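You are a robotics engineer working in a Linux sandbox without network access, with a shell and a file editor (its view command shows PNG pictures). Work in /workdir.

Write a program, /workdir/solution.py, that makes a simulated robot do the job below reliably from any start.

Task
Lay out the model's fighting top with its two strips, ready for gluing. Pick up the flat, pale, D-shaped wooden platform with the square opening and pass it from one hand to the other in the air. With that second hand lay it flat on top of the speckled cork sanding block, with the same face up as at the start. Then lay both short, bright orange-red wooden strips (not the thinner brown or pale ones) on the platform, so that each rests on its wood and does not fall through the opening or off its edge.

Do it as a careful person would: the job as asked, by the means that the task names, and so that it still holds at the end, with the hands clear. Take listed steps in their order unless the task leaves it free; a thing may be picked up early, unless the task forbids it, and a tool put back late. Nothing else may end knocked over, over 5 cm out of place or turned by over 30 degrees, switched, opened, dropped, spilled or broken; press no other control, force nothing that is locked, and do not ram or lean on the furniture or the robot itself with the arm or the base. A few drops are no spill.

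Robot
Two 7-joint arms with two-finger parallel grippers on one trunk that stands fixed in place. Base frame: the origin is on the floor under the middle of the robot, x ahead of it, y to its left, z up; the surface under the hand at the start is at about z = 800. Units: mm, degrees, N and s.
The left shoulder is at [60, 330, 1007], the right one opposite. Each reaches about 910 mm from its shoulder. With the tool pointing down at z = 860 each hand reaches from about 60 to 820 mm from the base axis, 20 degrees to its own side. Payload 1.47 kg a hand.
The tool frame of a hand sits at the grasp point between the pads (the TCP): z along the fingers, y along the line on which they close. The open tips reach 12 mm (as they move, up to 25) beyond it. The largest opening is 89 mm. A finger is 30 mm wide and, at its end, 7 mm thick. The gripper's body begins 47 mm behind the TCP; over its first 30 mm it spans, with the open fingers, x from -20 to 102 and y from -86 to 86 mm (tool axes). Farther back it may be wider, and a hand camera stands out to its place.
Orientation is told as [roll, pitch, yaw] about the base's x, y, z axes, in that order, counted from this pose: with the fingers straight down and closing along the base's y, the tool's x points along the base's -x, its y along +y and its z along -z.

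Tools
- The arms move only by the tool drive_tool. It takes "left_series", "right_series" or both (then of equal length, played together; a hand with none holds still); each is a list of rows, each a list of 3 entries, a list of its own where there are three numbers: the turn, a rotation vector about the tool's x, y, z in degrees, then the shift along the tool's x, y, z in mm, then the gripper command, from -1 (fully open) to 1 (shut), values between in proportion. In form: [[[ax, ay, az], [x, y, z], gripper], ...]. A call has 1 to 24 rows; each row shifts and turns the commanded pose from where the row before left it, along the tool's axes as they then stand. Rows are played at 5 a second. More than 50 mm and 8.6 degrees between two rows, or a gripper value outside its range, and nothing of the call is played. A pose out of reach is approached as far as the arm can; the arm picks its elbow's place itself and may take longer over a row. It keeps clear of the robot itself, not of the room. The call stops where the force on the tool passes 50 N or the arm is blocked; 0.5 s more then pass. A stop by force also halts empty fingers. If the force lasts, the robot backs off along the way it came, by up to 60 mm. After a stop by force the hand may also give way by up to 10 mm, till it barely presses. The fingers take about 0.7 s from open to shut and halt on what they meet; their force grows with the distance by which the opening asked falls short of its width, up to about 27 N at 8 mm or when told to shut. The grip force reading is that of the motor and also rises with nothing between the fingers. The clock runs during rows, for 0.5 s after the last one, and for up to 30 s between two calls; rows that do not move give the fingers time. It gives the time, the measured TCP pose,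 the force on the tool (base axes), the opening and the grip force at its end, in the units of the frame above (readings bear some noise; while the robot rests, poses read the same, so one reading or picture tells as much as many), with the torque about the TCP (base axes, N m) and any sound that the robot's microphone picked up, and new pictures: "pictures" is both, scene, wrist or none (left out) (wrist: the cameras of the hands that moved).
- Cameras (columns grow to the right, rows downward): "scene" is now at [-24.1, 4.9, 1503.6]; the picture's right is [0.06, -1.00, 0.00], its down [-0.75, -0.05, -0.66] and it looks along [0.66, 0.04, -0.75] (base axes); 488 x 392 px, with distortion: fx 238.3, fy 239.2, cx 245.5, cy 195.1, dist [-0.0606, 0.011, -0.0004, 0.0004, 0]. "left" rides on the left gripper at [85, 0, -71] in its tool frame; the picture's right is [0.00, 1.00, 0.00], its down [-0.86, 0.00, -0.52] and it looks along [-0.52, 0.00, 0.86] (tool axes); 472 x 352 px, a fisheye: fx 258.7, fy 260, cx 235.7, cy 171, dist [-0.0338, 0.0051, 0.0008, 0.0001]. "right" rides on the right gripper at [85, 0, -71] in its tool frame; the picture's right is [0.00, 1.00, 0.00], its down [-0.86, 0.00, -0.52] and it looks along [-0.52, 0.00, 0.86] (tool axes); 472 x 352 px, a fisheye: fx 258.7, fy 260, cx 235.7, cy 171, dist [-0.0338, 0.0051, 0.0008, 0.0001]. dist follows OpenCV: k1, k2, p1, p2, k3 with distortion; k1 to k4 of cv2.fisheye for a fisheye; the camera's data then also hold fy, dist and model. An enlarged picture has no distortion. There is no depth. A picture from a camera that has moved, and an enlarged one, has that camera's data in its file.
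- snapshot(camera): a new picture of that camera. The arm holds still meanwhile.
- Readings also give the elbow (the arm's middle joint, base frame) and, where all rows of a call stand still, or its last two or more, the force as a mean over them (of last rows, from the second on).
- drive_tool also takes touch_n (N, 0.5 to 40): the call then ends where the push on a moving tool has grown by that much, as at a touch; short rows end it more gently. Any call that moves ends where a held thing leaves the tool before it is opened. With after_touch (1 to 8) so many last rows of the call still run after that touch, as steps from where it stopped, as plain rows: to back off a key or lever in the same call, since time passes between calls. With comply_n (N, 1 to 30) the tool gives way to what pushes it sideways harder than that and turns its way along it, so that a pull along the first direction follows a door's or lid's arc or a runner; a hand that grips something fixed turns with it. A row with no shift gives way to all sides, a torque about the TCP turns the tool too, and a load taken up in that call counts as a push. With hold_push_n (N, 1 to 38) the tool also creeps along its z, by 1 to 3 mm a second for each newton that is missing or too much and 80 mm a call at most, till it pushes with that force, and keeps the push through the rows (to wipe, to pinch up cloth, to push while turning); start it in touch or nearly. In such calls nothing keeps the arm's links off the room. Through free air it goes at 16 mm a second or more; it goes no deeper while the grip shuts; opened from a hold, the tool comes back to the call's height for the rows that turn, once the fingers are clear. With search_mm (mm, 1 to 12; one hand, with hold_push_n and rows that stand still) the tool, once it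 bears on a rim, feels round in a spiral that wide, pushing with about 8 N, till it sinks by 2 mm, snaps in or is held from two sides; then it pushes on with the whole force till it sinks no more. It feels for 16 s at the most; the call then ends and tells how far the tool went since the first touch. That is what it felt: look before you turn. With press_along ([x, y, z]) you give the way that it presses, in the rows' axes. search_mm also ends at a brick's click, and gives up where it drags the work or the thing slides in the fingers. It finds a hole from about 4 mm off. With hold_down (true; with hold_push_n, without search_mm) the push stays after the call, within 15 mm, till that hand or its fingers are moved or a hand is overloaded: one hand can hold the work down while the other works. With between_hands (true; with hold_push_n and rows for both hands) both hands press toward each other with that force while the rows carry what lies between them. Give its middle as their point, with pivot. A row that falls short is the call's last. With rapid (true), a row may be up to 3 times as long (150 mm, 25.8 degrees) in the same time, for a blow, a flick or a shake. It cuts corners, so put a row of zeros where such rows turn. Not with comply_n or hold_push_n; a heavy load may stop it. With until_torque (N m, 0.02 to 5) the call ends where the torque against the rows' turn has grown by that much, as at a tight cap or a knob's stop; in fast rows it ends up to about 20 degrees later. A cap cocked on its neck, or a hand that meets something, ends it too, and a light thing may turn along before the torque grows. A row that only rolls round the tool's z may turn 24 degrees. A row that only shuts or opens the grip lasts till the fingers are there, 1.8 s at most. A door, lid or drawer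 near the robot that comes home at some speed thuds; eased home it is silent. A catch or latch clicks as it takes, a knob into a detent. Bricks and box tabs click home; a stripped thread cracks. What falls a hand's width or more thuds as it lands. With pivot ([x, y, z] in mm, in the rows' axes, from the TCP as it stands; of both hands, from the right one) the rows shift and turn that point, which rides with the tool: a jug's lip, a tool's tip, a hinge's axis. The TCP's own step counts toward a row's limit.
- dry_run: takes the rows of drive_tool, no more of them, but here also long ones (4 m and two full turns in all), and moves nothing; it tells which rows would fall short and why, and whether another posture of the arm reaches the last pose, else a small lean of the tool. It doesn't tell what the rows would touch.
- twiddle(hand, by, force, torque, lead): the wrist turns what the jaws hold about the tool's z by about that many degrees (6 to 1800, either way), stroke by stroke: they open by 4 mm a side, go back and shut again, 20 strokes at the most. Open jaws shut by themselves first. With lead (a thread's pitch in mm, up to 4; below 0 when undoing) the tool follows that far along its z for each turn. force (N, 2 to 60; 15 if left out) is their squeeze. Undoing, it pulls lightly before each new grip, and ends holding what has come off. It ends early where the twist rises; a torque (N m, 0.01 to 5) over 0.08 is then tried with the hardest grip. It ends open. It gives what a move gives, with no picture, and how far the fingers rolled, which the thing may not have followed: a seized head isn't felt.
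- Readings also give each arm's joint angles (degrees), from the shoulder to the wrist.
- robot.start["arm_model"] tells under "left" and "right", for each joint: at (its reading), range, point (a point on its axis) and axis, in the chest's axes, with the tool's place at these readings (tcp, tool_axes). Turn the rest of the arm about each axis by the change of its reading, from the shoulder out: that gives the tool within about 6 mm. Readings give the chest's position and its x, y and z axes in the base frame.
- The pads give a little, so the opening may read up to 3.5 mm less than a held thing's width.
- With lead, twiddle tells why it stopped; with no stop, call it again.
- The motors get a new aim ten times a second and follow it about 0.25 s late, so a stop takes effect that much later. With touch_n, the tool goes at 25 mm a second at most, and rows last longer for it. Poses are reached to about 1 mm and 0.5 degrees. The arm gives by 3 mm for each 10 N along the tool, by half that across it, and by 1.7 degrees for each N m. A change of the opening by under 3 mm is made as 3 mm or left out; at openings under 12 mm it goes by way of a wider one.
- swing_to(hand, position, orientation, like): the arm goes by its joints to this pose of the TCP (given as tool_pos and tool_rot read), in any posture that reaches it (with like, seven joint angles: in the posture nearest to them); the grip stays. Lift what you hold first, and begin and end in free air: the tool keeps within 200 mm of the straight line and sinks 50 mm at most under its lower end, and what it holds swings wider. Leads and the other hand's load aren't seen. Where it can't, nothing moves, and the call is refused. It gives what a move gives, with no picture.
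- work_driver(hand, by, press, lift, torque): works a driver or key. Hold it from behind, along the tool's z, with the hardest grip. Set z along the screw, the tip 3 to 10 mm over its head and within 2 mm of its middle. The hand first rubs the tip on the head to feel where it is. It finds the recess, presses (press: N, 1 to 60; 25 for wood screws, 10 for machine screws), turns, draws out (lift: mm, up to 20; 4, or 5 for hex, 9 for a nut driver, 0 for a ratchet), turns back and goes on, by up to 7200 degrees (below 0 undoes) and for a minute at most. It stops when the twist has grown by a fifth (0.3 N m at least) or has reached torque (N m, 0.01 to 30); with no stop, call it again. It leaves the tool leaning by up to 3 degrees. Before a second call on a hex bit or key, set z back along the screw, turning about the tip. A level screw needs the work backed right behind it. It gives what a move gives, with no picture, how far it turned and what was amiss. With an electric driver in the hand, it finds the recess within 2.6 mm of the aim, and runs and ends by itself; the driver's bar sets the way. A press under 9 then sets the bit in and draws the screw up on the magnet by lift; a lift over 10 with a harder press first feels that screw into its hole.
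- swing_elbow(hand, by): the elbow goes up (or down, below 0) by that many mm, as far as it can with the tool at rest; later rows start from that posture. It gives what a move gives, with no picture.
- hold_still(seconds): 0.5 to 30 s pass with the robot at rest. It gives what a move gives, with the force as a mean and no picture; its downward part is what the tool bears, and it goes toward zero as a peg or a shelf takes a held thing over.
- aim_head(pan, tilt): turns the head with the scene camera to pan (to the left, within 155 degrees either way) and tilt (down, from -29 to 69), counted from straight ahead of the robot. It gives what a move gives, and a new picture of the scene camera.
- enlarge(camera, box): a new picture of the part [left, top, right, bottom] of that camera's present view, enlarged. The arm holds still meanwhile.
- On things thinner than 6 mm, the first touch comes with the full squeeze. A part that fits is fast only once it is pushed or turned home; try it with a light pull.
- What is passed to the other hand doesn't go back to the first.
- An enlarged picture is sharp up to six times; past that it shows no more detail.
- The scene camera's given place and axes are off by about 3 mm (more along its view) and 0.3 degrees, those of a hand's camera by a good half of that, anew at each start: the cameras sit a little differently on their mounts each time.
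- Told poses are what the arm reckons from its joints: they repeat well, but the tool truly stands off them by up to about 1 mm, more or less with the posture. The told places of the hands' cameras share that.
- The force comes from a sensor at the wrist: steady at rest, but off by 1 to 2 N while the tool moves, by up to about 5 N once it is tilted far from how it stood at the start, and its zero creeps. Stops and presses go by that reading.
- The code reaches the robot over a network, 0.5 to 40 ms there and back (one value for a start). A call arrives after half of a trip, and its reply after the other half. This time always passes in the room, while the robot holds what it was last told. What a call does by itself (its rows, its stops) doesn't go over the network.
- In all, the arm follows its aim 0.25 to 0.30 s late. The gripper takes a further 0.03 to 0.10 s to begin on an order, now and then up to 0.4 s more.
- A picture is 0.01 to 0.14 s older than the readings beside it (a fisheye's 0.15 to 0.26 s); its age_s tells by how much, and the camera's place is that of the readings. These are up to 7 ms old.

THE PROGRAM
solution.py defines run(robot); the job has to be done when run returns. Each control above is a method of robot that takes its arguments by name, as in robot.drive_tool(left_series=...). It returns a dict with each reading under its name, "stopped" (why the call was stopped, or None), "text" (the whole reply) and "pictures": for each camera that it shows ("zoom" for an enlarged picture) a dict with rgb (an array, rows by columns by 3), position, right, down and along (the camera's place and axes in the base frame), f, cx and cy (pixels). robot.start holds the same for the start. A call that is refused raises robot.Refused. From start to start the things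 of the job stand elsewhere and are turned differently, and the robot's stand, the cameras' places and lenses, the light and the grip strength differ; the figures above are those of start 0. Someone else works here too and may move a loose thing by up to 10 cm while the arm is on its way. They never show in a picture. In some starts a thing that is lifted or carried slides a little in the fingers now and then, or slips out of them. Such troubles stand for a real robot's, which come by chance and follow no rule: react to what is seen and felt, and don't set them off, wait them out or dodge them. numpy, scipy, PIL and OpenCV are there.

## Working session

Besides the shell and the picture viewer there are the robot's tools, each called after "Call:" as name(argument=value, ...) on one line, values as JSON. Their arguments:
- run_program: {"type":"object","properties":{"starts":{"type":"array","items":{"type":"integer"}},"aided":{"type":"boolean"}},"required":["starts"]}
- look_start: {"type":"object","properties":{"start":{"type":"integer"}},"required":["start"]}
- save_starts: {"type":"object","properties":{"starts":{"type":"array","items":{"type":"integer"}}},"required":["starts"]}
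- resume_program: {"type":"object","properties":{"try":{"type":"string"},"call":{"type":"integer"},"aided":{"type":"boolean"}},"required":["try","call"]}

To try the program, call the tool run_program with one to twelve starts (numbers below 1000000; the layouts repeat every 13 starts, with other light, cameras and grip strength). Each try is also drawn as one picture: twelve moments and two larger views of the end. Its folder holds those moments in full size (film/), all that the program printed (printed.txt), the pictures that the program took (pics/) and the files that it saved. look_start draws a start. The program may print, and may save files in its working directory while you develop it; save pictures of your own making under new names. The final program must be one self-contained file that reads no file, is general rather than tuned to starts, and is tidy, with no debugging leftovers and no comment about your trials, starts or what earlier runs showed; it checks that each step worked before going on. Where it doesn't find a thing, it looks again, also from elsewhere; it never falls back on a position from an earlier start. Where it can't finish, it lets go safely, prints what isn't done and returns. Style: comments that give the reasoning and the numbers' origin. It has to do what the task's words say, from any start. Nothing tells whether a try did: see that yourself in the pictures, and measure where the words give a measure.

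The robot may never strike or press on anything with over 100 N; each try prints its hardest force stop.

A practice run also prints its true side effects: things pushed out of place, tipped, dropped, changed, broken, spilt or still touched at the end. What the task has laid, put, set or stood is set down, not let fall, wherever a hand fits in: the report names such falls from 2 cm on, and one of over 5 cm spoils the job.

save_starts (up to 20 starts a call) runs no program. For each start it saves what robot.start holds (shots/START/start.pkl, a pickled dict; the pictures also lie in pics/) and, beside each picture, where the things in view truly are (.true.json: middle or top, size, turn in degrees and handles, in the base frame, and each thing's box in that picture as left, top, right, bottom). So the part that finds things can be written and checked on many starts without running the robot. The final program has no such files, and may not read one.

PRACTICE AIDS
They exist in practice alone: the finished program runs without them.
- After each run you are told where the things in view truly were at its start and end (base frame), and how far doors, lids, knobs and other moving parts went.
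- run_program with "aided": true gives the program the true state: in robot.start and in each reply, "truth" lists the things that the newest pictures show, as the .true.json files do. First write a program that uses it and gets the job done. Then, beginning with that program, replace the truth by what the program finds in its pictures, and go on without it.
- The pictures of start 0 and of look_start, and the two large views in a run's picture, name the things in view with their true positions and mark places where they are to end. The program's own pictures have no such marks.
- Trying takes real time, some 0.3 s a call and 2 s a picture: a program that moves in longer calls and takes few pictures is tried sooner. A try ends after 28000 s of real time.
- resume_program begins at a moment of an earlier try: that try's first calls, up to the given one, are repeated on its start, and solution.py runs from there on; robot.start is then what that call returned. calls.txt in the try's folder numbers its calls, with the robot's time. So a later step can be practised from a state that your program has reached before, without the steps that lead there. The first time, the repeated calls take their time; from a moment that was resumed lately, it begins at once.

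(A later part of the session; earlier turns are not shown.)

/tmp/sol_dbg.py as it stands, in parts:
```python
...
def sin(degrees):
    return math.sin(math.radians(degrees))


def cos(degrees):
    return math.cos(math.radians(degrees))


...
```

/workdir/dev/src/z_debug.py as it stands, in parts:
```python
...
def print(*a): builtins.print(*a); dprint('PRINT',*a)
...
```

Call:
run_program(starts=[100,101,102,103,104,105,106,107,108,109,110,111])

```text
start 100: the program ran to its end; ended at 277 s after 176 calls; force stops 0; side effects: none; picture: runs/037_start100/film.png
truly, at the start (base frame, mm): fighting top middle [483.0, 621.0, 805.0], turned -41.0 degrees; sanding block middle [374.0, 303.0, 815.0], turned 90.0 degrees; notched trestletree middle [786.0, 495.0, 805.0], turned -158.0 degrees; notched trestletree middle [123.0, 467.0, 802.0], turned 171.0 degrees; walnut batten middle [497.0, 551.0, 804.0], turned -84.0 degrees; pin vice middle [375.0, 645.0, 810.0], turned 23.0 degrees; nail file middle [447.0, 658.0, 805.0], turned 33.0 degrees; glue tube middle [383.0, 675.0, 807.0], turned -96.0 degrees; glue tube cap middle [364.0, 677.0, 810.0], turned -96.0 degrees; black bottle cap middle [434.0, 682.0, 807.0], turned -45.0 degrees; empty zip bag middle [577.0, 549.0, 804.0], its own corners [[508.0, 587.0, 804.0], [565.0, 465.0, 804.0], [649.0, 505.0, 804.0], [591.0, 627.0, 804.0]], 100% lying open; paper scrap middle [422.0, 703.0, 804.0], its own corners [[396.0, 693.0, 803.0], [432.0, 663.0, 803.0], [457.0, 723.0, 804.0], [421.0, 731.0, 806.0]], 100% lying open; lime strip middle [405.0, 734.0, 804.0], turned -164.0 degrees; marker cap middle [338.0, 730.0, 807.0], turned -159.0 degrees; narrow lime strip middle [430.0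, 735.0, 804.0], turned -164.0 degrees; steel rule middle [346.0, 729.0, 803.0], turned -164.0 degrees
truly, at the end (base frame, mm): fighting top middle [374.0, 303.0, 832.0], turned -90.0 degrees; sanding block middle [374.0, 304.0, 815.0], turned 90.0 degrees; notched trestletree middle [398.0, 301.0, 835.0], turned 91.0 degrees; notched trestletree middle [351.0, 300.0, 835.0], turned 89.0 degrees; pencil middle [229.0, 937.0, 804.0], turned -41.0 degrees
truly, parts that move: drill switch turns from -12 (shut) to 12 (open) degrees: -12 at the start, -12 to -12 on the way, -12 at the end; drill quill slides from 0 (shut) to 30 (open) mm: -0 at the start, -0 to -0 on the way, -0 at the end; drill chuck turns from 0 (shut) to 360 (open) degrees: 0 at the start, 0 to 0 on the way, 0 at the end; vice knob turns from 0 (shut) to 2160 (open) degrees: 0 at the start, 0 to 0 on the way, 0 at the end; vice jaw slides from 0 (shut) to 18 (open) mm: 0 at the start, 0 to 0 on the way, 0 at the end; sanding disc turns from 0 (shut) to 360 (open) degrees: 0 at the start, 0 to 0 on the way, 0 at the end; sander switch turns from -12 (shut) to 12 (open) degrees: -12 at the start, -12 to -12 on the way, -12 at the end
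Done: the platform lies on the block with both strips on it.

start 101: the program ran to its end; ended at 194 s after 134 calls; force stops 0; side effects: none; picture: runs/037_start101/film.png
truly, at the start (base frame, mm): fighting top middle [781.0, 97.0, 805.0], turned -86.0 degrees; sanding block middle [451.0, 42.0, 815.0], turned -167.0 degrees; notched trestletree middle [705.0, -178.0, 805.0], turned -155.0 degrees; notched trestletree middle [471.0, 366.0, 802.0], turned 180.0 degrees; walnut batten middle [741.0, 37.0, 804.0], turned -129.0 degrees; pin vice middle [721.0, 191.0, 810.0], turned -22.0 degrees; empty zip bag middle [796.0, -20.0, 804.0], its own corners [[774.0, 56.0, 804.0], [729.0, -71.0, 804.0], [816.0, -102.0, 804.0], [861.0, 24.0, 804.0]], 100% lying open; glue tube middle [748.0, 206.0, 807.0], turned -141.0 degrees; marker cap middle [755.0, 276.0, 807.0], turned 156.0 degrees; steel rule middle [761.0, 270.0, 803.0], turned 151.0 degrees
truly, at the end (base frame, mm): fighting top middle [452.0, 43.0, 832.0], turned -166.0 degrees; sanding block middle [451.0, 42.0, 815.0], turned -167.0 degrees; notched trestletree middle [457.0, 22.0, 835.0], turned -166.0 degrees; notched trestletree middle [443.0, 66.0, 835.0], turned -166.0 degrees
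truly, parts that move: drill switch turns from -12 (shut) to 12 (open) degrees: -12 at the start, -12 to -12 on the way, -12 at the end; drill quill slides from 0 (shut) to 30 (open) mm: -0 at the start, -0 to -0 on the way, -0 at the end; drill chuck turns from 0 (shut) to 360 (open) degrees: 0 at the start, 0 to 0 on the way, 0 at the end; drill feed lever turns from 0 (shut) to 60 (open) degrees: -0 at the start, -0 to -0 on the way, -0 at the end
Done: the platform lies on the block with both strips on it.

start 102: the program ran to its end; ended at 318 s after 210 calls; force stops 0; side effects: none; picture: runs/037_start102/film.png
truly, at the start (base frame, mm): fighting top middle [731.0, 147.0, 805.0], turned -86.0 degrees; sanding block middle [453.0, 105.0, 815.0], turned -26.0 degrees; notched trestletree middle [743.0, -107.0, 805.0], turned -173.0 degrees; notched trestletree middle [442.0, 9.0, 802.0], turned -48.0 degrees; pin vice middle [671.0, 241.0, 810.0], turned -22.0 degrees; walnut batten middle [691.0, 87.0, 804.0], turned -129.0 degrees; glue tube middle [698.0, 256.0, 807.0], turned -141.0 degrees; marker cap middle [705.0, 327.0, 807.0], turned 156.0 degrees
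truly, at the end (base frame, mm): fighting top middle [455.0, 103.0, 832.0], turned 155.0 degrees; sanding block middle [454.0, 105.0, 815.0], turned -25.0 degrees; notched trestletree middle [445.0, 81.0, 835.0], turned -25.0 degrees; notched trestletree middle [462.0, 124.0, 835.0], turned -25.0 degrees
truly, parts that move: vice knob turns from 0 (shut) to 2160 (open) degrees: 0 at the start, 0 to 0 on the way, 0 at the end; sanding disc turns from 0 (shut) to 360 (open) degrees: 0 at the start, 0 to 0 on the way, 0 at the end; drill switch turns from -12 (shut) to 12 (open) degrees: -12 at the start, -12 to -12 on the way, -12 at the end; drill quill slides from 0 (shut) to 30 (open) mm: -0 at the start, -0 to -0 on the way, -0 at the end; drill feed lever turns from 0 (shut) to 60 (open) degrees: -0 at the start, -0 to -0 on the way, -0 at the end
Trying again: the right hand didn't arrive (out of reach).
Trying again: the platform isn't where it was.
Done: the platform lies on the block with both strips on it.

start 103: the program ran to its end; ended at 373 s after 255 calls; force stops 0; side effects: none; picture: runs/037_start103/film.png
truly, at the start (base frame, mm): fighting top middle [389.0, 573.0, 805.0], turned -135.0 degrees; sanding block middle [374.0, 408.0, 815.0], turned -120.0 degrees; notched trestletree middle [716.0, 500.0, 805.0], turned -105.0 degrees; notched trestletree middle [246.0, 368.0, 802.0], turned -34.0 degrees; walnut batten middle [462.0, 586.0, 804.0], turned -84.0 degrees; pin vice middle [339.0, 680.0, 810.0], turned 23.0 degrees; empty zip bag middle [541.0, 585.0, 804.0], its own corners [[472.0, 622.0, 804.0], [530.0, 501.0, 804.0], [613.0, 540.0, 804.0], [556.0, 662.0, 804.0]], 100% lying open; nail file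 middle [412.0, 694.0, 805.0], turned 33.0 degrees; glue tube middle [348.0, 710.0, 807.0], turned -96.0 degrees; glue tube cap middle [329.0, 712.0, 810.0], turned -96.0 degrees; black bottle cap middle [398.0, 717.0, 807.0], turned -45.0 degrees; paper scrap middle [386.0, 738.0, 804.0], its own corners [[360.0, 729.0, 803.0], [397.0, 698.0, 803.0], [421.0, 758.0, 804.0], [385.0, 767.0, 806.0]], 100% lying open; cutting mat middle [555.0, 697.0, 801.0], turned -45.0 degrees; lime strip middle [370.0, 769.0, 804.0], turned -164.0 degrees; narrow lime strip middle [395.0, 770.0, 804.0], turned -164.0 degrees; marker cap middle [303.0, 765.0, 807.0], turned -159.0 degrees
truly, at the end (base frame, mm): fighting top middle [371.0, 408.0, 832.0], turned 62.0 degrees; sanding block middle [374.0, 408.0, 815.0], turned -120.0 degrees; notched trestletree middle [352.0, 421.0, 835.0], turned -118.0 degrees; notched trestletree middle [391.0, 399.0, 835.0], turned -118.0 degrees
truly, parts that move: drill switch turns from -12 (shut) to 12 (open) degrees: -12 at the start, -12 to -12 on the way, -12 at the end; drill chuck turns from 0 (shut) to 360 (open) degrees: 0 at the start, 0 to 0 on the way, 0 at the end; drill quill slides from 0 (shut) to 30 (open) mm: -0 at the start, -0 to -0 on the way, -0 at the end
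Done: the platform lies on the block with both strips on it.

start 104: the program ran to its end; ended at 246 s after 164 calls; force stops 0; side effects: none; picture: runs/037_start104/film.png
truly, at the start (base frame, mm): fighting top middle [822.0, 140.0, 805.0], turned 86.0 degrees; sanding block middle [507.0, 55.0, 815.0], turned 39.0 degrees; notched trestletree middle [732.0, -151.0, 805.0], turned -131.0 degrees; notched trestletree middle [413.0, 328.0, 802.0], turned 162.0 degrees; pin vice middle [721.0, 241.0, 810.0], turned -22.0 degrees; marker cap middle [755.0, 326.0, 807.0], turned 156.0 degrees; steel rule middle [761.0, 320.0, 803.0], turned 151.0 degrees; glue tube middle [748.0, 256.0, 807.0], turned -141.0 degrees; flat marker middle [807.0, 303.0, 807.0], turned 156.0 degrees; lime strip middle [806.0, 282.0, 804.0], turned 151.0 degrees; paper scrap middle [795.0, 248.0, 804.0], its own corners [[770.0, 260.0, 803.0], [774.0, 213.0, 803.0], [834.0, 238.0, 804.0], [815.0, 269.0, 806.0]], 100% lying open; black bottle cap middle [789.0, 225.0, 807.0], turned -90.0 degrees; nail file middle [782.0, 199.0, 805.0], turned -12.0 degrees; walnut batten middle [741.0, 87.0, 804.0], turned -129.0 degrees; narrow lime strip middle [824.0, 265.0, 804.0], turned 151.0 degrees; empty zip bag middle [796.0, 30.0, 804.0], its own corners [[774.0, 106.0, 804.0], [729.0, -21.0, 804.0], [816.0, -52.0, 804.0], [861.0, 74.0, 804.0]], 100% lying open
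truly, at the end (base frame, mm): fighting top middle [507.0, 55.0, 832.0], turned -141.0 degrees; sanding block middle [507.0, 55.0, 815.0], turned 39.0 degrees; notched trestletree middle [521.0, 36.0, 835.0], turned -141.0 degrees; notched trestletree middle [490.0, 70.0, 835.0], turned -141.0 degrees
truly, parts that move: drill switch turns from -12 (shut) to 12 (open) degrees: -12 at the start, -12 to -12 on the way, -12 at the end; drill quill slides from 0 (shut) to 30 (open) mm: -0 at the start, -0 to -0 on the way, -0 at the end; drill chuck turns from 0 (shut) to 360 (open) degrees: 0 at the start, 0 to 0 on the way, 0 at the end; drill feed lever turns from 0 (shut) to 60 (open) degrees: -0 at the start, -0 to -0 on the way, -0 at the end
Done: the platform lies on the block with both strips on it.

start 105: the program ran to its end; ended at 244 s after 149 calls; force stops 0; side effects: none; picture: runs/037_start105/film.png
truly, at the start (base frame, mm): fighting top middle [731.0, 97.0, 805.0], turned -86.0 degrees; sanding block middle [432.0, 45.0, 815.0], turned 147.0 degrees; notched trestletree middle [782.0, -160.0, 805.0], turned 97.0 degrees; notched trestletree middle [550.0, -52.0, 802.0], turned -150.0 degrees; pin vice middle [671.0, 191.0, 810.0], turned -22.0 degrees; glue tube middle [698.0, 206.0, 807.0], turned -141.0 degrees; marker cap middle [705.0, 276.0, 807.0], turned 156.0 degrees; steel rule middle [711.0, 270.0, 803.0], turned 151.0 degrees; walnut batten middle [691.0, 37.0, 804.0], turned -129.0 degrees; nail file middle [732.0, 149.0, 805.0], turned -12.0 degrees; black bottle cap middle [739.0, 175.0, 807.0], turned -90.0 degrees; paper scrap middle [745.0, 198.0, 804.0], its own corners [[720.0, 210.0,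 803.0], [724.0, 163.0, 803.0], [784.0, 188.0, 804.0], [765.0, 219.0, 806.0]], 100% lying open; lime strip middle [756.0, 232.0, 804.0], turned 151.0 degrees; flat marker middle [757.0, 253.0, 807.0], turned 156.0 degrees; cotton rag middle [690.0, -398.0, 801.0], its own corners [[614.0, -344.0, 801.0], [615.0, -346.0, 803.0], [765.0, -348.0, 802.0], [764.0, -347.0, 801.0]], 52% lying open; empty zip bag middle [746.0, -20.0, 804.0], its own corners [[724.0, 56.0, 804.0], [679.0, -71.0, 804.0], [766.0, -102.0, 804.0], [811.0, 24.0, 804.0]], 100% lying open
truly, at the end (base frame, mm): fighting top middle [433.0, 46.0, 832.0], turned 147.0 degrees; sanding block middle [432.0, 45.0, 815.0], turned 147.0 degrees; notched trestletree middle [444.0, 66.0, 835.0], turned -33.0 degrees; notched trestletree middle [418.0, 29.0, 835.0], turned 148.0 degrees
truly, parts that move: drill switch turns from -12 (shut) to 12 (open) degrees: -12 at the start, -12 to -12 on the way, -12 at the end; drill quill slides from 0 (shut) to 30 (open) mm: -0 at the start, -0 to -0 on the way, -0 at the end; drill chuck turns from 0 (shut) to 360 (open) degrees: 0 at the start, 0 to 0 on the way, 0 at the end; drill feed lever turns from 0 (shut) to 60 (open) degrees: -0 at the start, -0 to -0 on the way, -0 at the end
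Done: the platform lies on the block with both strips on it.

start 106: the program ran to its end; ended at 290 s after 189 calls; force stops 0; side effects: none; picture: runs/037_start106/film.png
truly, at the start (base frame, mm): fighting top middle [831.0, 97.0, 805.0], turned -86.0 degrees; sanding block middle [570.0, -103.0, 815.0], turned -10.0 degrees; notched trestletree middle [745.0, -197.0, 805.0], turned -6.0 degrees; notched trestletree middle [491.0, 46.0, 802.0], turned -115.0 degrees; pin vice middle [771.0, 191.0, 810.0], turned -22.0 degrees
truly, at the end (base frame, mm): fighting top middle [569.0, -105.0, 832.0], turned 171.0 degrees; sanding block middle [570.0, -103.0, 815.0], turned -10.0 degrees; notched trestletree middle [565.0, -131.0, 835.0], turned -9.0 degrees; notched trestletree middle [570.0, -82.0, 835.0], turned -8.0 degrees
truly, parts that move: drill switch turns from -12 (shut) to 12 (open) degrees: -12 at the start, -12 to -12 on the way, -12 at the end; drill chuck turns from 0 (shut) to 360 (open) degrees: 0 at the start, 0 to 0 on the way, 0 at the end; drill quill slides from 0 (shut) to 30 (open) mm: -0 at the start, -0 to -0 on the way, -0 at the end; drill feed lever turns from 0 (shut) to 60 (open) degrees: -0 at the start, -0 to -0 on the way, -0 at the end
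Trying again: the right hand missed the strip.
Trying again: the strip isn't where it was.
Done: the platform lies on the block with both strips on it.

start 107: the program ran to its end; ended at 206 s after 137 calls; force stops 0; side effects: none; picture: runs/037_start107/film.png
truly, at the start (base frame, mm): fighting top middle [781.0, 97.0, 805.0], turned -86.0 degrees; sanding block middle [438.0, -43.0, 815.0], turned -119.0 degrees; notched trestletree middle [775.0, -166.0, 805.0], turned 65.0 degrees; notched trestletree middle [423.0, 227.0, 802.0], turned -100.0 degrees; pin vice middle [721.0, 191.0, 810.0], turned -22.0 degrees; marker cap middle [755.0, 276.0, 807.0], turned 156.0 degrees; glue tube middle [748.0, 206.0, 807.0], turned -141.0 degrees; steel rule middle [761.0, 270.0, 803.0], turned 151.0 degrees; black bottle cap middle [789.0, 175.0, 807.0], turned -90.0 degrees; paper scrap middle [795.0, 198.0, 804.0], its own corners [[770.0, 210.0, 803.0], [774.0, 163.0, 803.0], [834.0, 188.0, 804.0], [815.0, 219.0, 806.0]], 100% lying open; nail file middle [782.0, 149.0, 805.0], turned -12.0 degrees; lime strip middle [806.0, 232.0, 804.0], turned 151.0 degrees; flat marker middle [807.0, 253.0, 807.0], turned 156.0 degrees; narrow lime strip middle [824.0, 215.0, 804.0], turned 151.0 degrees; thread hank middle [867.0, 257.0, 804.0], turned -90.0 degrees
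truly, at the end (base frame, mm): fighting top middle [438.0, -43.0, 832.0], turned -118.0 degrees; sanding block middle [438.0, -43.0, 815.0], turned -119.0 degrees; notched trestletree middle [416.0, -32.0, 835.0], turned 60.0 degrees; notched trestletree middle [457.0, -57.0, 835.0], turned -119.0 degrees
truly, parts that move: drill switch turns from -12 (shut) to 12 (open) degrees: -12 at the start, -12 to -12 on the way, -12 at the end; drill quill slides from 0 (shut) to 30 (open) mm: -0 at the start, -0 to -0 on the way, -0 at the end; drill chuck turns from 0 (shut) to 360 (open) degrees: 0 at the start, 0 to 0 on the way, 0 at the end; drill feed lever turns from 0 (shut) to 60 (open) degrees: -0 at the start, -0 to -0 on the way, -0 at the end
Done: the platform lies on the block with both strips on it.

start 108: the program ran to its end; ended at 256 s after 166 calls; force stops 0; side effects: none; picture: runs/037_start108/film.png
truly, at the start (base frame, mm): fighting top middle [781.0, 97.0, 805.0], turned -86.0 degrees; sanding block middle [452.0, -43.0, 815.0], turned -163.0 degrees; notched trestletree middle [887.0, -166.0, 805.0], turned 91.0 degrees; notched trestletree middle [585.0, 405.0, 802.0], turned -116.0 degrees; pin vice middle [721.0, 191.0, 810.0], turned -22.0 degrees; glue tube middle [748.0, 206.0, 807.0], turned -141.0 degrees
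truly, at the end (base frame, mm): fighting top middle [454.0, -44.0, 832.0], turned -163.0 degrees; sanding block middle [452.0, -43.0, 815.0], turned -163.0 degrees; notched trestletree middle [445.0, -23.0, 835.0], turned 17.0 degrees; notched trestletree middle [459.0, -68.0, 835.0], turned -163.0 degrees
truly, parts that move: drill switch turns from -12 (shut) to 12 (open) degrees: -12 at the start, -12 to -12 on the way, -12 at the end; drill chuck turns from 0 (shut) to 360 (open) degrees: 0 at the start, 0 to 0 on the way, 0 at the end; drill quill slides from 0 (shut) to 30 (open) mm: -0 at the start, -0 to -0 on the way, -0 at the end; drill feed lever turns from 0 (shut) to 60 (open) degrees: -0 at the start, -0 to -0 on the way, -0 at the end
Trying again: the strip has turned.
Done: the platform lies on the block with both strips on it.

start 109: the program ran to its end; ended at 209 s after 140 calls; force stops 0; side effects: none; picture: runs/037_start109/film.png
truly, at the start (base frame, mm): fighting top middle [781.0, 97.0, 805.0], turned -86.0 degrees; sanding block middle [464.0, -134.0, 815.0], turned -180.0 degrees; notched trestletree middle [456.0, -28.0, 802.0], turned -78.0 degrees; pin vice middle [721.0, 191.0, 810.0], turned -22.0 degrees; glue tube middle [748.0, 206.0, 807.0], turned -141.0 degrees; marker cap middle [755.0, 276.0, 807.0], turned 156.0 degrees; steel rule middle [761.0, 270.0, 803.0], turned 151.0 degrees; walnut batten middle [741.0, 37.0, 804.0], turned -129.0 degrees; nail file middle [782.0, 149.0, 805.0], turned -12.0 degrees; paper scrap middle [795.0, 198.0, 804.0], its own corners [[770.0, 210.0, 803.0], [774.0, 163.0, 803.0], [834.0, 188.0, 804.0], [815.0, 219.0, 806.0]], 100% lying open
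truly, at the end (base frame, mm): fighting top middle [463.0, -135.0, 832.0], turned -179.0 degrees; sanding block middle [464.0, -134.0, 815.0], turned -180.0 degrees; notched trestletree middle [463.0, -112.0, 835.0], turned -1.0 degrees; notched trestletree middle [462.0, -160.0, 835.0], turned -179.0 degrees
truly, parts that move: drill switch turns from -12 (shut) to 12 (open) degrees: -12 at the start, -12 to -12 on the way, -12 at the end; drill chuck turns from 0 (shut) to 360 (open) degrees: 0 at the start, 0 to 0 on the way, 0 at the end; drill quill slides from 0 (shut) to 30 (open) mm: -0 at the start, -0 to -0 on the way, -0 at the end; drill feed lever turns from 0 (shut) to 60 (open) degrees: -0 at the start, -0 to -0 on the way, -0 at the end
Done: the platform lies on the block with both strips on it.

start 110: the program ran to its end; ended at 203 s after 137 calls; force stops 0; side effects: none; picture: runs/037_start110/film.png
truly, at the start (base frame, mm): fighting top middle [731.0, 97.0, 805.0], turned -86.0 degrees; sanding block middle [523.0, -161.0, 815.0], turned 104.0 degrees; notched trestletree middle [710.0, -143.0, 805.0], turned 113.0 degrees; notched trestletree middle [471.0, 221.0, 802.0], turned 79.0 degrees; pin vice middle [671.0, 191.0, 810.0], turned -22.0 degrees; glue tube middle [698.0, 206.0, 807.0], turned -141.0 degrees; walnut batten middle [691.0, 37.0, 804.0], turned -129.0 degrees; marker cap middle [705.0, 276.0, 807.0], turned 156.0 degrees; steel rule middle [711.0, 270.0, 803.0], turned 151.0 degrees; empty zip bag middle [746.0, -20.0, 804.0], its own corners [[724.0, 56.0, 804.0], [679.0, -71.0, 804.0], [766.0, -102.0, 804.0], [811.0, 24.0, 804.0]], 100% lying open; cotton rag middle [690.0,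 -398.0, 801.0], its own corners [[614.0, -344.0, 801.0], [615.0, -346.0, 803.0], [765.0, -348.0, 802.0], [764.0, -347.0, 801.0]], 52% lying open; nail file middle [732.0, 149.0, 805.0], turned -12.0 degrees; black bottle cap middle [739.0, 175.0, 807.0], turned -90.0 degrees; paper scrap middle [745.0, 198.0, 804.0], its own corners [[720.0, 210.0, 803.0], [724.0, 163.0, 803.0], [784.0, 188.0, 804.0], [765.0, 219.0, 806.0]], 100% lying open; lime strip middle [756.0, 232.0, 804.0], turned 151.0 degrees; flat marker middle [757.0, 253.0, 807.0], turned 156.0 degrees
truly, at the end (base frame, mm): fighting top middle [522.0, -161.0, 832.0], turned -76.0 degrees; sanding block middle [523.0, -161.0, 815.0], turned 104.0 degrees; notched trestletree middle [500.0, -167.0, 835.0], turned -76.0 degrees; notched trestletree middle [546.0, -157.0, 835.0], turned 104.0 degrees
truly, parts that move: drill switch turns from -12 (shut) to 12 (open) degrees: -12 at the start, -12 to -12 on the way, -12 at the end; drill chuck turns from 0 (shut) to 360 (open) degrees: 0 at the start, 0 to 0 on the way, 0 at the end; drill quill slides from 0 (shut) to 30 (open) mm: -0 at the start, -0 to -0 on the way, -0 at the end
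Done: the platform lies on the block with both strips on it.

start 111: the program ran to its end; ended at 244 s after 160 calls; force stops 0; side effects: none; picture: runs/037_start111/film.png
truly, at the start (base frame, mm): fighting top middle [731.0, 97.0, 805.0], turned -86.0 degrees; sanding block middle [511.0, 12.0, 815.0], turned 5.0 degrees; notched trestletree middle [356.0, 127.0, 802.0], turned -83.0 degrees; pin vice middle [671.0, 191.0, 810.0], turned -22.0 degrees; glue tube middle [698.0, 206.0, 807.0], turned -141.0 degrees; marker cap middle [705.0, 276.0, 807.0], turned 156.0 degrees; steel rule middle [711.0, 270.0, 803.0], turned 151.0 degrees; nail file middle [732.0, 149.0, 805.0], turned -12.0 degrees; paper scrap middle [745.0, 198.0, 804.0], its own corners [[720.0, 210.0, 803.0], [724.0, 163.0, 803.0], [784.0, 188.0, 804.0], [765.0, 219.0, 806.0]], 100% lying open
truly, at the end (base frame, mm): fighting top middle [512.0, 13.0, 832.0], turned -175.0 degrees; sanding block middle [511.0, 12.0, 815.0], turned 5.0 degrees; notched trestletree middle [513.0, -14.0, 835.0], turned 5.0 degrees; notched trestletree middle [507.0, 36.0, 835.0], turned 6.0 degrees
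truly, parts that move: drill switch turns from -12 (shut) to 12 (open) degrees: -12 at the start, -12 to -12 on the way, -12 at the end
Trying again: the left hand missed the strip.
Trying again: the strip isn't where it was.
Done: the platform lies on the block with both strips on it.
```

```bash
cd /workdir; ls runs/037_start102 runs/037_start102/film; cat > dev/endcheck.py <<'E'
import numpy as np
E={100:((374,303,-90),(374,304),[(398,301,91),(351,300,89)]),101:((452,43,-166),(451,42),[(457,22,-166),(443,66,-166)]),102:((455,103,155),(454,105),[(445,81,-25),(462,124,-25)]),103:((371,408,62),(374,408),[(352,421,-118),(391,399,-118)]),104:((507,55,-141),(507,55),[(521,36,-141),(490,70,-141)]),105:((433,46,147),(432,45),[(444,66,-33),(418,29,148)]),106:((569,-105,171),(570,-103),[(565,-131,-9),(570,-82,-8)]),107:((438,-43,-118),(438,-43),[(416,-32,60),(457,-57,-119)]),108:((454,-44,-163),(452,-43),[(445,-23,17),(459,-68,-163)]),109:((463,-135,-179),(464,-134),[(463,-112,-1),(462,-160,-179)]),110:((522,-161,-76),(523,-161),[(500,-167,-76),(546,-157,104)]),111:((512,13,-175),(511,12),[(513,-14,5),(507,36,6)])}
for k,(p,b,S) in E.items():
    c,s=np.cos(np.radians(p[2])),np.sin(np.radians(p[2]))
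    print(k,'off block %.1f'%np.hypot(p[0]-b[0],p[1]-b[1]),[(round((x-p[0])*c+(y-p[1])*s,1).item(),round(-(x-p[0])*s+(y-p[1])*c,1).item(),(a-p[2]+90)%180-90) for x,y,a in S])
E
python3 dev/endcheck.py; cut -c1-150 runs/037_start102/calls.txt | awk '{print}' | sed -n '20,100p'
```

```text
runs/037_start102:
calls.txt
film
film.png
pics
printed.txt
solution.py

runs/037_start102/film:
00_0s.png
01_13s.png
02_35s.png
03_53s.png
04_76s.png
05_96s.png
06_126s.png
07_149s.png
08_189s.png
09_224s.png
10_283s.png
11_318s.png
100 off block 1.0 [(2.0, 24.0, 1), (3.0, -23.0, -1)]
101 off block 1.4 [(0.2, 21.6, 0), (3.2, -24.5, 0)]
102 off block 2.2 [(-0.2, 24.2, 0), (2.5, -22.0, 0)]
103 off block 3.0 [(2.6, 22.9, 0), (1.4, -21.9, 0)]
104 off block 0.0 [(1.1, 23.6, 0), (3.8, -22.4, 0)]
105 off block 1.4 [(1.7, -22.8, 0), (3.3, 22.4, 1)]
106 off block 2.2 [(-0.1, 26.3, 0), (2.6, -22.9, 1)]
107 off block 0.0 [(0.6, -24.6, -2), (3.4, 23.3, -1)]
108 off block 2.2 [(2.5, -22.7, 0), (2.2, 24.4, 0)]
109 off block 1.4 [(-0.4, -23.0, -2), (1.4, 25.0, 0)]
110 off block 1.0 [(0.5, -22.8, 0), (1.9, 24.3, 0)]
111 off block 1.4 [(1.4, 27.0, 0), (3.0, -23.3, 1)]
20 35.4 s drive_tool
21 38.8 s drive_tool
22 42.0 s drive_tool
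23 42.0 s snapshot
24 42.0 s enlarge
25 45.2 s drive_tool
26 47.3 s drive_tool
27 49.2 s drive_tool
28 50.2 s drive_tool
29 51.3 s drive_tool
30 52.2 s drive_tool
31 53.4 s drive_tool
32 54.3 s drive_tool
33 55.9 s drive_tool
34 56.0 s dry_run
35 58.5 s drive_tool
36 59.9 s drive_tool
37 59.9 s dry_run
38 65.2 s drive_tool
39 68.8 s drive_tool
40 70.3 s drive_tool
41 70.3 s snapshot
42 70.3 s enlarge
43 71.8 s drive_tool
44 73.2 s drive_tool
45 75.8 s drive_tool
46 77.5 s drive_tool
47 78.5 s drive_tool
48 80.2 s drive_tool
49 81.8 s drive_tool
50 85.7 s swing_to
51 85.7 s dry_run
52 91.3 s drive_tool
53 92.8 s drive_tool
54 92.8 s snapshot
55 92.8 s enlarge
56 94.5 s drive_tool
57 96.3 s drive_tool
58 98.8 s drive_tool
59 99.8 s drive_tool
60 99.8 s snapshot
61 99.8 s enlarge
62 101.0 s drive_tool
63 101.9 s drive_tool
64 103.0 s drive_tool
65 103.8 s drive_tool
66 104.5 s drive_tool
67 105.3 s drive_tool
68 110.4 s swing_to
69 111.4 s drive_tool
70 111.4 s dry_run
71 116.8 s drive_tool
72 121.3 s drive_tool
73 122.7 s drive_tool
74 122.7 s snapshot
75 122.7 s enlarge
76 125.9 s drive_tool
77 128.1 s drive_tool
78 130.8 s drive_tool
79 131.8 s drive_tool
80 132.9 s drive_tool
81 134.4 s drive_tool
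82 136.0 s drive_tool
83 136.0 s dry_run
84 137.4 s drive_tool
85 137.4 s snapshot
86 137.4 s enlarge
87 139.1 s drive_tool
88 140.9 s drive_tool
89 144.2 s drive_tool
90 145.1 s drive_tool
91 145.1 s snapshot
92 145.1 s enlarge
93 146.3 s drive_tool
94 147.2 s drive_tool
95 148.8 s drive_tool
96 149.7 s drive_tool
97 149.7 s snapshot
98 149.8 s enlarge
99 153.3 s drive_tool
100 156.5 s swing_to
```

View /workdir/runs/037_start102/film.png

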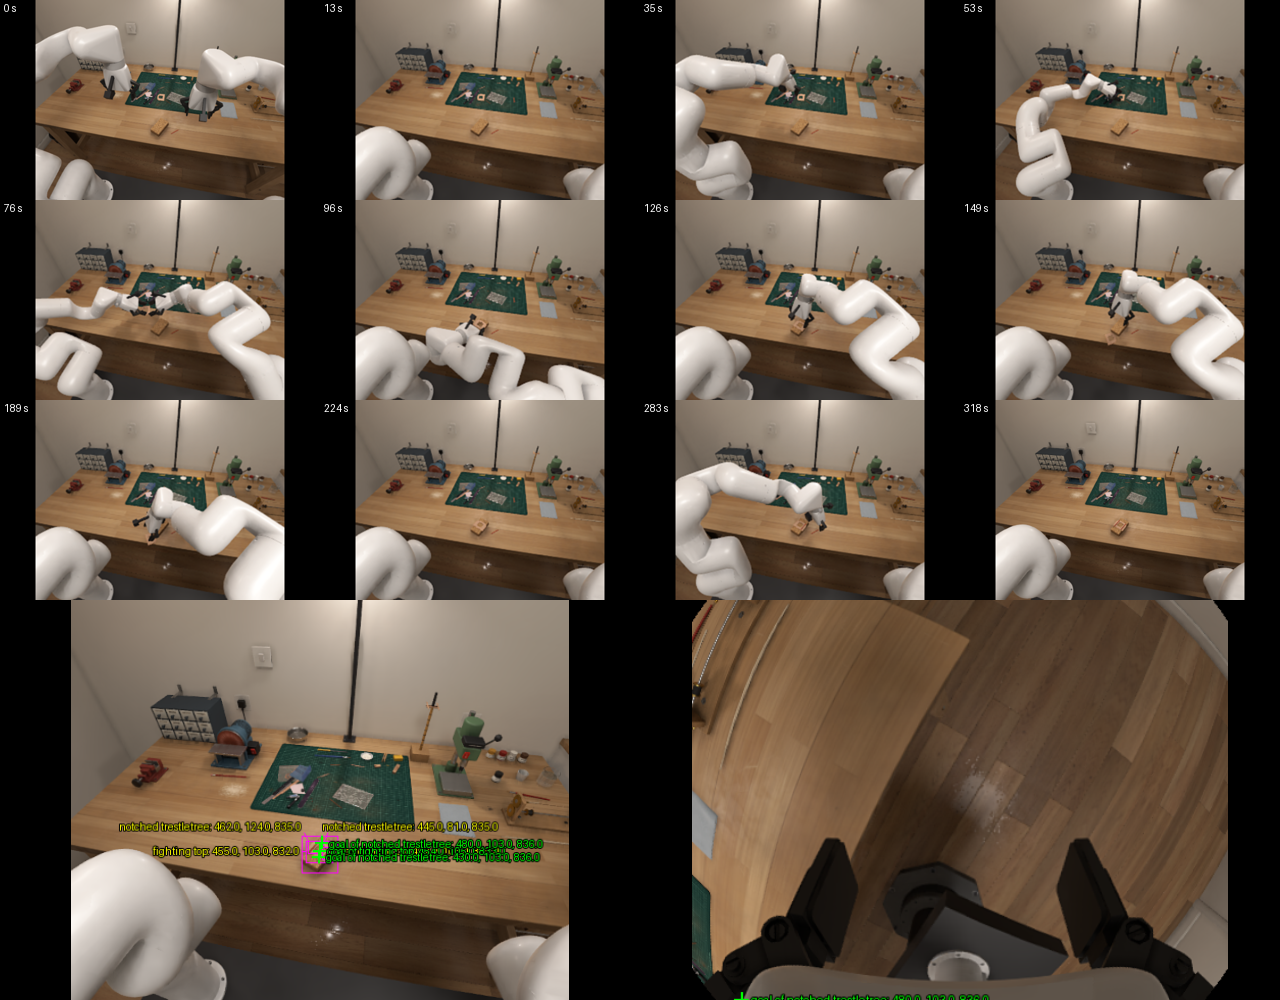

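View /workdir/runs/037_start103/film.png

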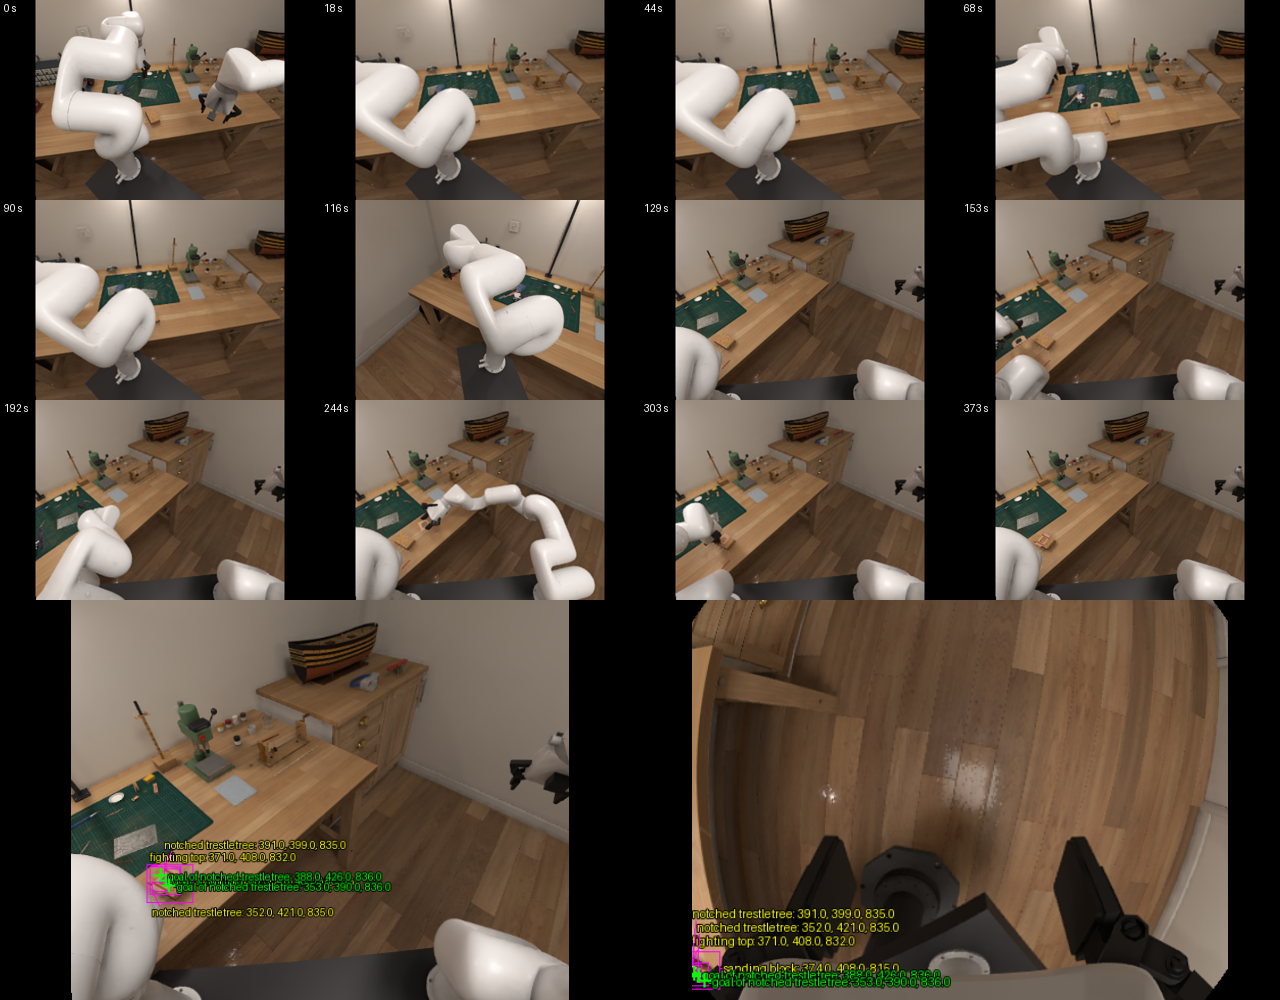

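```bash
cd /workdir; ls runs/037_start102/pics | grep png | tr '\n' ' '; echo; ls runs/037_start103/pics | grep png | tr '\n' ' '; echo; cat dev/mont.py; sed -n 1,110p runs/037_start103/calls.txt | tr '\n' ';'
```

```text
000_left.png 000_right.png 000_scene.png 004_scene.png 005_zoom.png 006_zoom.png 007_zoom.png 009_zoom.png 010_zoom.png 017_left.png 018_zoom.png 030_left.png 031_zoom.png 053_left.png 054_zoom.png 069_right.png 070_zoom.png 076_right.png 077_zoom.png 093_right.png 094_zoom.png 106_right.png 107_zoom.png 113_right.png 114_zoom.png 120_right.png 121_zoom.png 124_scene.png 125_zoom.png 126_zoom.png 127_zoom.png 133_left.png 134_zoom.png 143_right.png 144_zoom.png 156_right.png 157_zoom.png 163_right.png 164_zoom.png 169_right.png 170_zoom.png 178_right.png 179_zoom.png 194_right.png 195_zoom.png 200_right.png 201_zoom.png 207_right.png 208_zoom.png 216_left.png 217_zoom.png 229_left.png 230_zoom.png 235_left.png 236_zoom.png 241_left.png 242_zoom.png 
000_left.png 000_right.png 000_scene.png 004_scene.png 005_zoom.png 006_zoom.png 007_zoom.png 009_zoom.png 010_zoom.png 011_zoom.png 013_zoom.png 014_zoom.png 016_zoom.png 017_zoom.png 019_zoom.png 020_zoom.png 022_zoom.png 023_zoom.png 025_zoom.png 026_zoom.png 029_left.png 030_zoom.png 031_zoom.png 033_zoom.png 034_zoom.png 035_zoom.png 037_zoom.png 038_zoom.png 039_zoom.png 040_zoom.png 041_zoom.png 042_zoom.png 043_zoom.png 045_zoom.png 046_zoom.png 047_zoom.png 049_left.png 050_zoom.png 051_zoom.png 053_zoom.png 054_zoom.png 055_zoom.png 056_zoom.png 057_zoom.png 058_zoom.png 060_zoom.png 061_zoom.png 063_left.png 064_zoom.png 065_zoom.png 067_zoom.png 068_zoom.png 069_zoom.png 070_zoom.png 071_zoom.png 072_zoom.png 074_zoom.png 075_zoom.png 077_right.png 078_zoom.png 079_zoom.png 081_zoom.png 082_zoom.png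 083_zoom.png 084_zoom.png 085_zoom.png 086_zoom.png 089_right.png 090_zoom.png 091_zoom.png 092_zoom.png 093_zoom.png 094_zoom.png 095_zoom.png 098_right.png 099_zoom.png 100_zoom.png 101_zoom.png 102_zoom.png 103_zoom.png 104_scene.png 105_scene.png 106_zoom.png 107_zoom.png 108_zoom.png 109_zoom.png 110_zoom.png 111_zoom.png 112_zoom.png 113_zoom.png 114_zoom.png 116_zoom.png 117_zoom.png 118_zoom.png 119_scene.png 120_scene.png 121_zoom.png 122_zoom.png 128_right.png 129_zoom.png 139_left.png 140_zoom.png 171_left.png 172_zoom.png 191_left.png 192_zoom.png 205_right.png 206_zoom.png 212_right.png 213_zoom.png 218_right.png 219_zoom.png 227_left.png 228_zoom.png 240_left.png 241_zoom.png 247_left.png 248_zoom.png 253_left.png 254_zoom.png 263_right.png 264_zoom.png 276_right.png 277_zoom.png 282_right.png 283_zoom.png 289_right.png 290_zoom.png 
import cv2, numpy as np, sys
def mont(ims, cols):
    h=max(i.shape[0] for i in ims); w=max(i.shape[1] for i in ims)
    rows=(len(ims)+cols-1)//cols
    out=np.zeros((rows*h,cols*w,3),np.uint8)
    for k,i in enumerate(ims):
        out[(k//cols)*h:(k//cols)*h+i.shape[0],(k%cols)*w:(k%cols)*w+i.shape[1]]=i
    return out
if __name__=='__main__':
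    cv2.imwrite(sys.argv[1],mont([cv2.imread(f) for f in sys.argv[3:]],int(sys.argv[2])))
1 3.4 s swing_to;2 6.7 s swing_to;3 6.7 s snapshot;4 6.8 s enlarge;5 9.7 s enlarge;6 12.7 s enlarge;7 12.7 s enlarge;8 15.4 s enlarge;9 18.5 s enlarge;10 21.9 s enlarge;11 25.2 s enlarge;12 28.4 s enlarge;13 31.4 s enlarge;14 34.6 s enlarge;15 37.6 s enlarge;16 40.8 s enlarge;17 43.8 s enlarge;18 46.8 s enlarge;19 49.8 s enlarge;20 54.6 s swing_to;21 54.6 s snapshot;22 54.6 s enlarge;23 57.1 s enlarge;24 61.1 s enlarge;25 62.0 s enlarge;26 62.9 s enlarge;27 62.9 s enlarge;28 63.8 s enlarge;29 64.7 s enlarge;30 65.7 s enlarge;31 66.5 s enlarge;32 67.4 s enlarge;33 68.3 s enlarge;34 69.1 s enlarge;35 70.0 s enlarge;36 70.8 s enlarge;37 72.8 s swing_to;38 72.8 s snapshot;39 72.8 s enlarge;40 73.8 s enlarge;41 74.6 s enlarge;42 75.5 s enlarge;43 76.3 s enlarge;44 77.2 s enlarge;45 78.0 s enlarge;46 78.8 s enlarge;47 79.6 s enlarge;48 80.5 s enlarge;49 83.5 s swing_to;50 83.5 s snapshot;51 83.5 s enlarge;52 84.4 s enlarge;53 85.3 s enlarge;54 86.2 s enlarge;55 87.1 s enlarge;56 87.9 s enlarge;57 88.8 s enlarge;58 89.7 s enlarge;59 90.5 s enlarge;60 91.4 s enlarge;61 94.3 s swing_to;62 94.3 s snapshot;63 94.3 s enlarge;64 95.2 s enlarge;65 96.0 s enlarge;66 96.9 s enlarge;67 97.8 s enlarge;68 98.4 s enlarge;69 99.0 s enlarge;70 100.0 s enlarge;71 103.1 s swing_to;72 103.1 s snapshot;73 103.1 s enlarge;74 104.0 s enlarge;75 104.9 s enlarge;76 105.8 s enlarge;77 106.7 s enlarge;78 107.5 s enlarge;79 110.6 s swing_to;80 110.6 s snapshot;81 110.6 s enlarge;82 111.5 s enlarge;83 112.4 s enlarge;84 113.3 s enlarge;85 114.2 s enlarge;86 116.5 s aim_head;87 116.5 s snapshot;88 116.5 s enlarge;89 117.4 s enlarge;90 118.3 s enlarge;91 119.2 s enlarge;92 120.0 s enlarge;93 120.9 s enlarge;94 121.8 s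 enlarge;95 122.7 s enlarge;96 123.5 s enlarge;97 124.4 s enlarge;98 125.3 s enlarge;99 126.1 s enlarge;100 128.9 s aim_head;101 129.0 s snapshot;102 129.0 s enlarge;103 129.8 s enlarge;104 130.5 s dry_run;105 135.8 s drive_tool;106 137.8 s drive_tool;107 141.8 s drive_tool;108 141.8 s snapshot;109 141.8 s enlarge;110 144.9 s drive_tool;
```

```bash
cd /workdir; P=runs/037_start102/pics; python3 dev/mont.py dev/m1.png 4 $P/077_zoom.png $P/093_right.png $P/106_right.png $P/107_zoom.png $P/113_right.png $P/114_zoom.png $P/120_right.png $P/121_zoom.png $P/125_zoom.png $P/143_right.png $P/163_right.png $P/170_zoom.png; P=runs/037_start103/pics; python3 dev/mont.py dev/m2.png 4 $P/004_scene.png $P/005_zoom.png $P/029_left.png $P/030_zoom.png $P/049_left.png $P/050_zoom.png $P/063_left.png $P/077_right.png $P/089_right.png $P/090_zoom.png $P/120_scene.png $P/122_zoom.png; python3 -c "
import cv2
for f in ('m1','m2'):
    i=cv2.imread(f'dev/{f}.png'); print(i.shape); s=1600/i.shape[1]; cv2.imwrite(f'dev/{f}.png',cv2.resize(i,None,fx=s,fy=s,interpolation=cv2.INTER_AREA))"
```

```text
(1416, 1952, 3)
(1416, 1952, 3)
```

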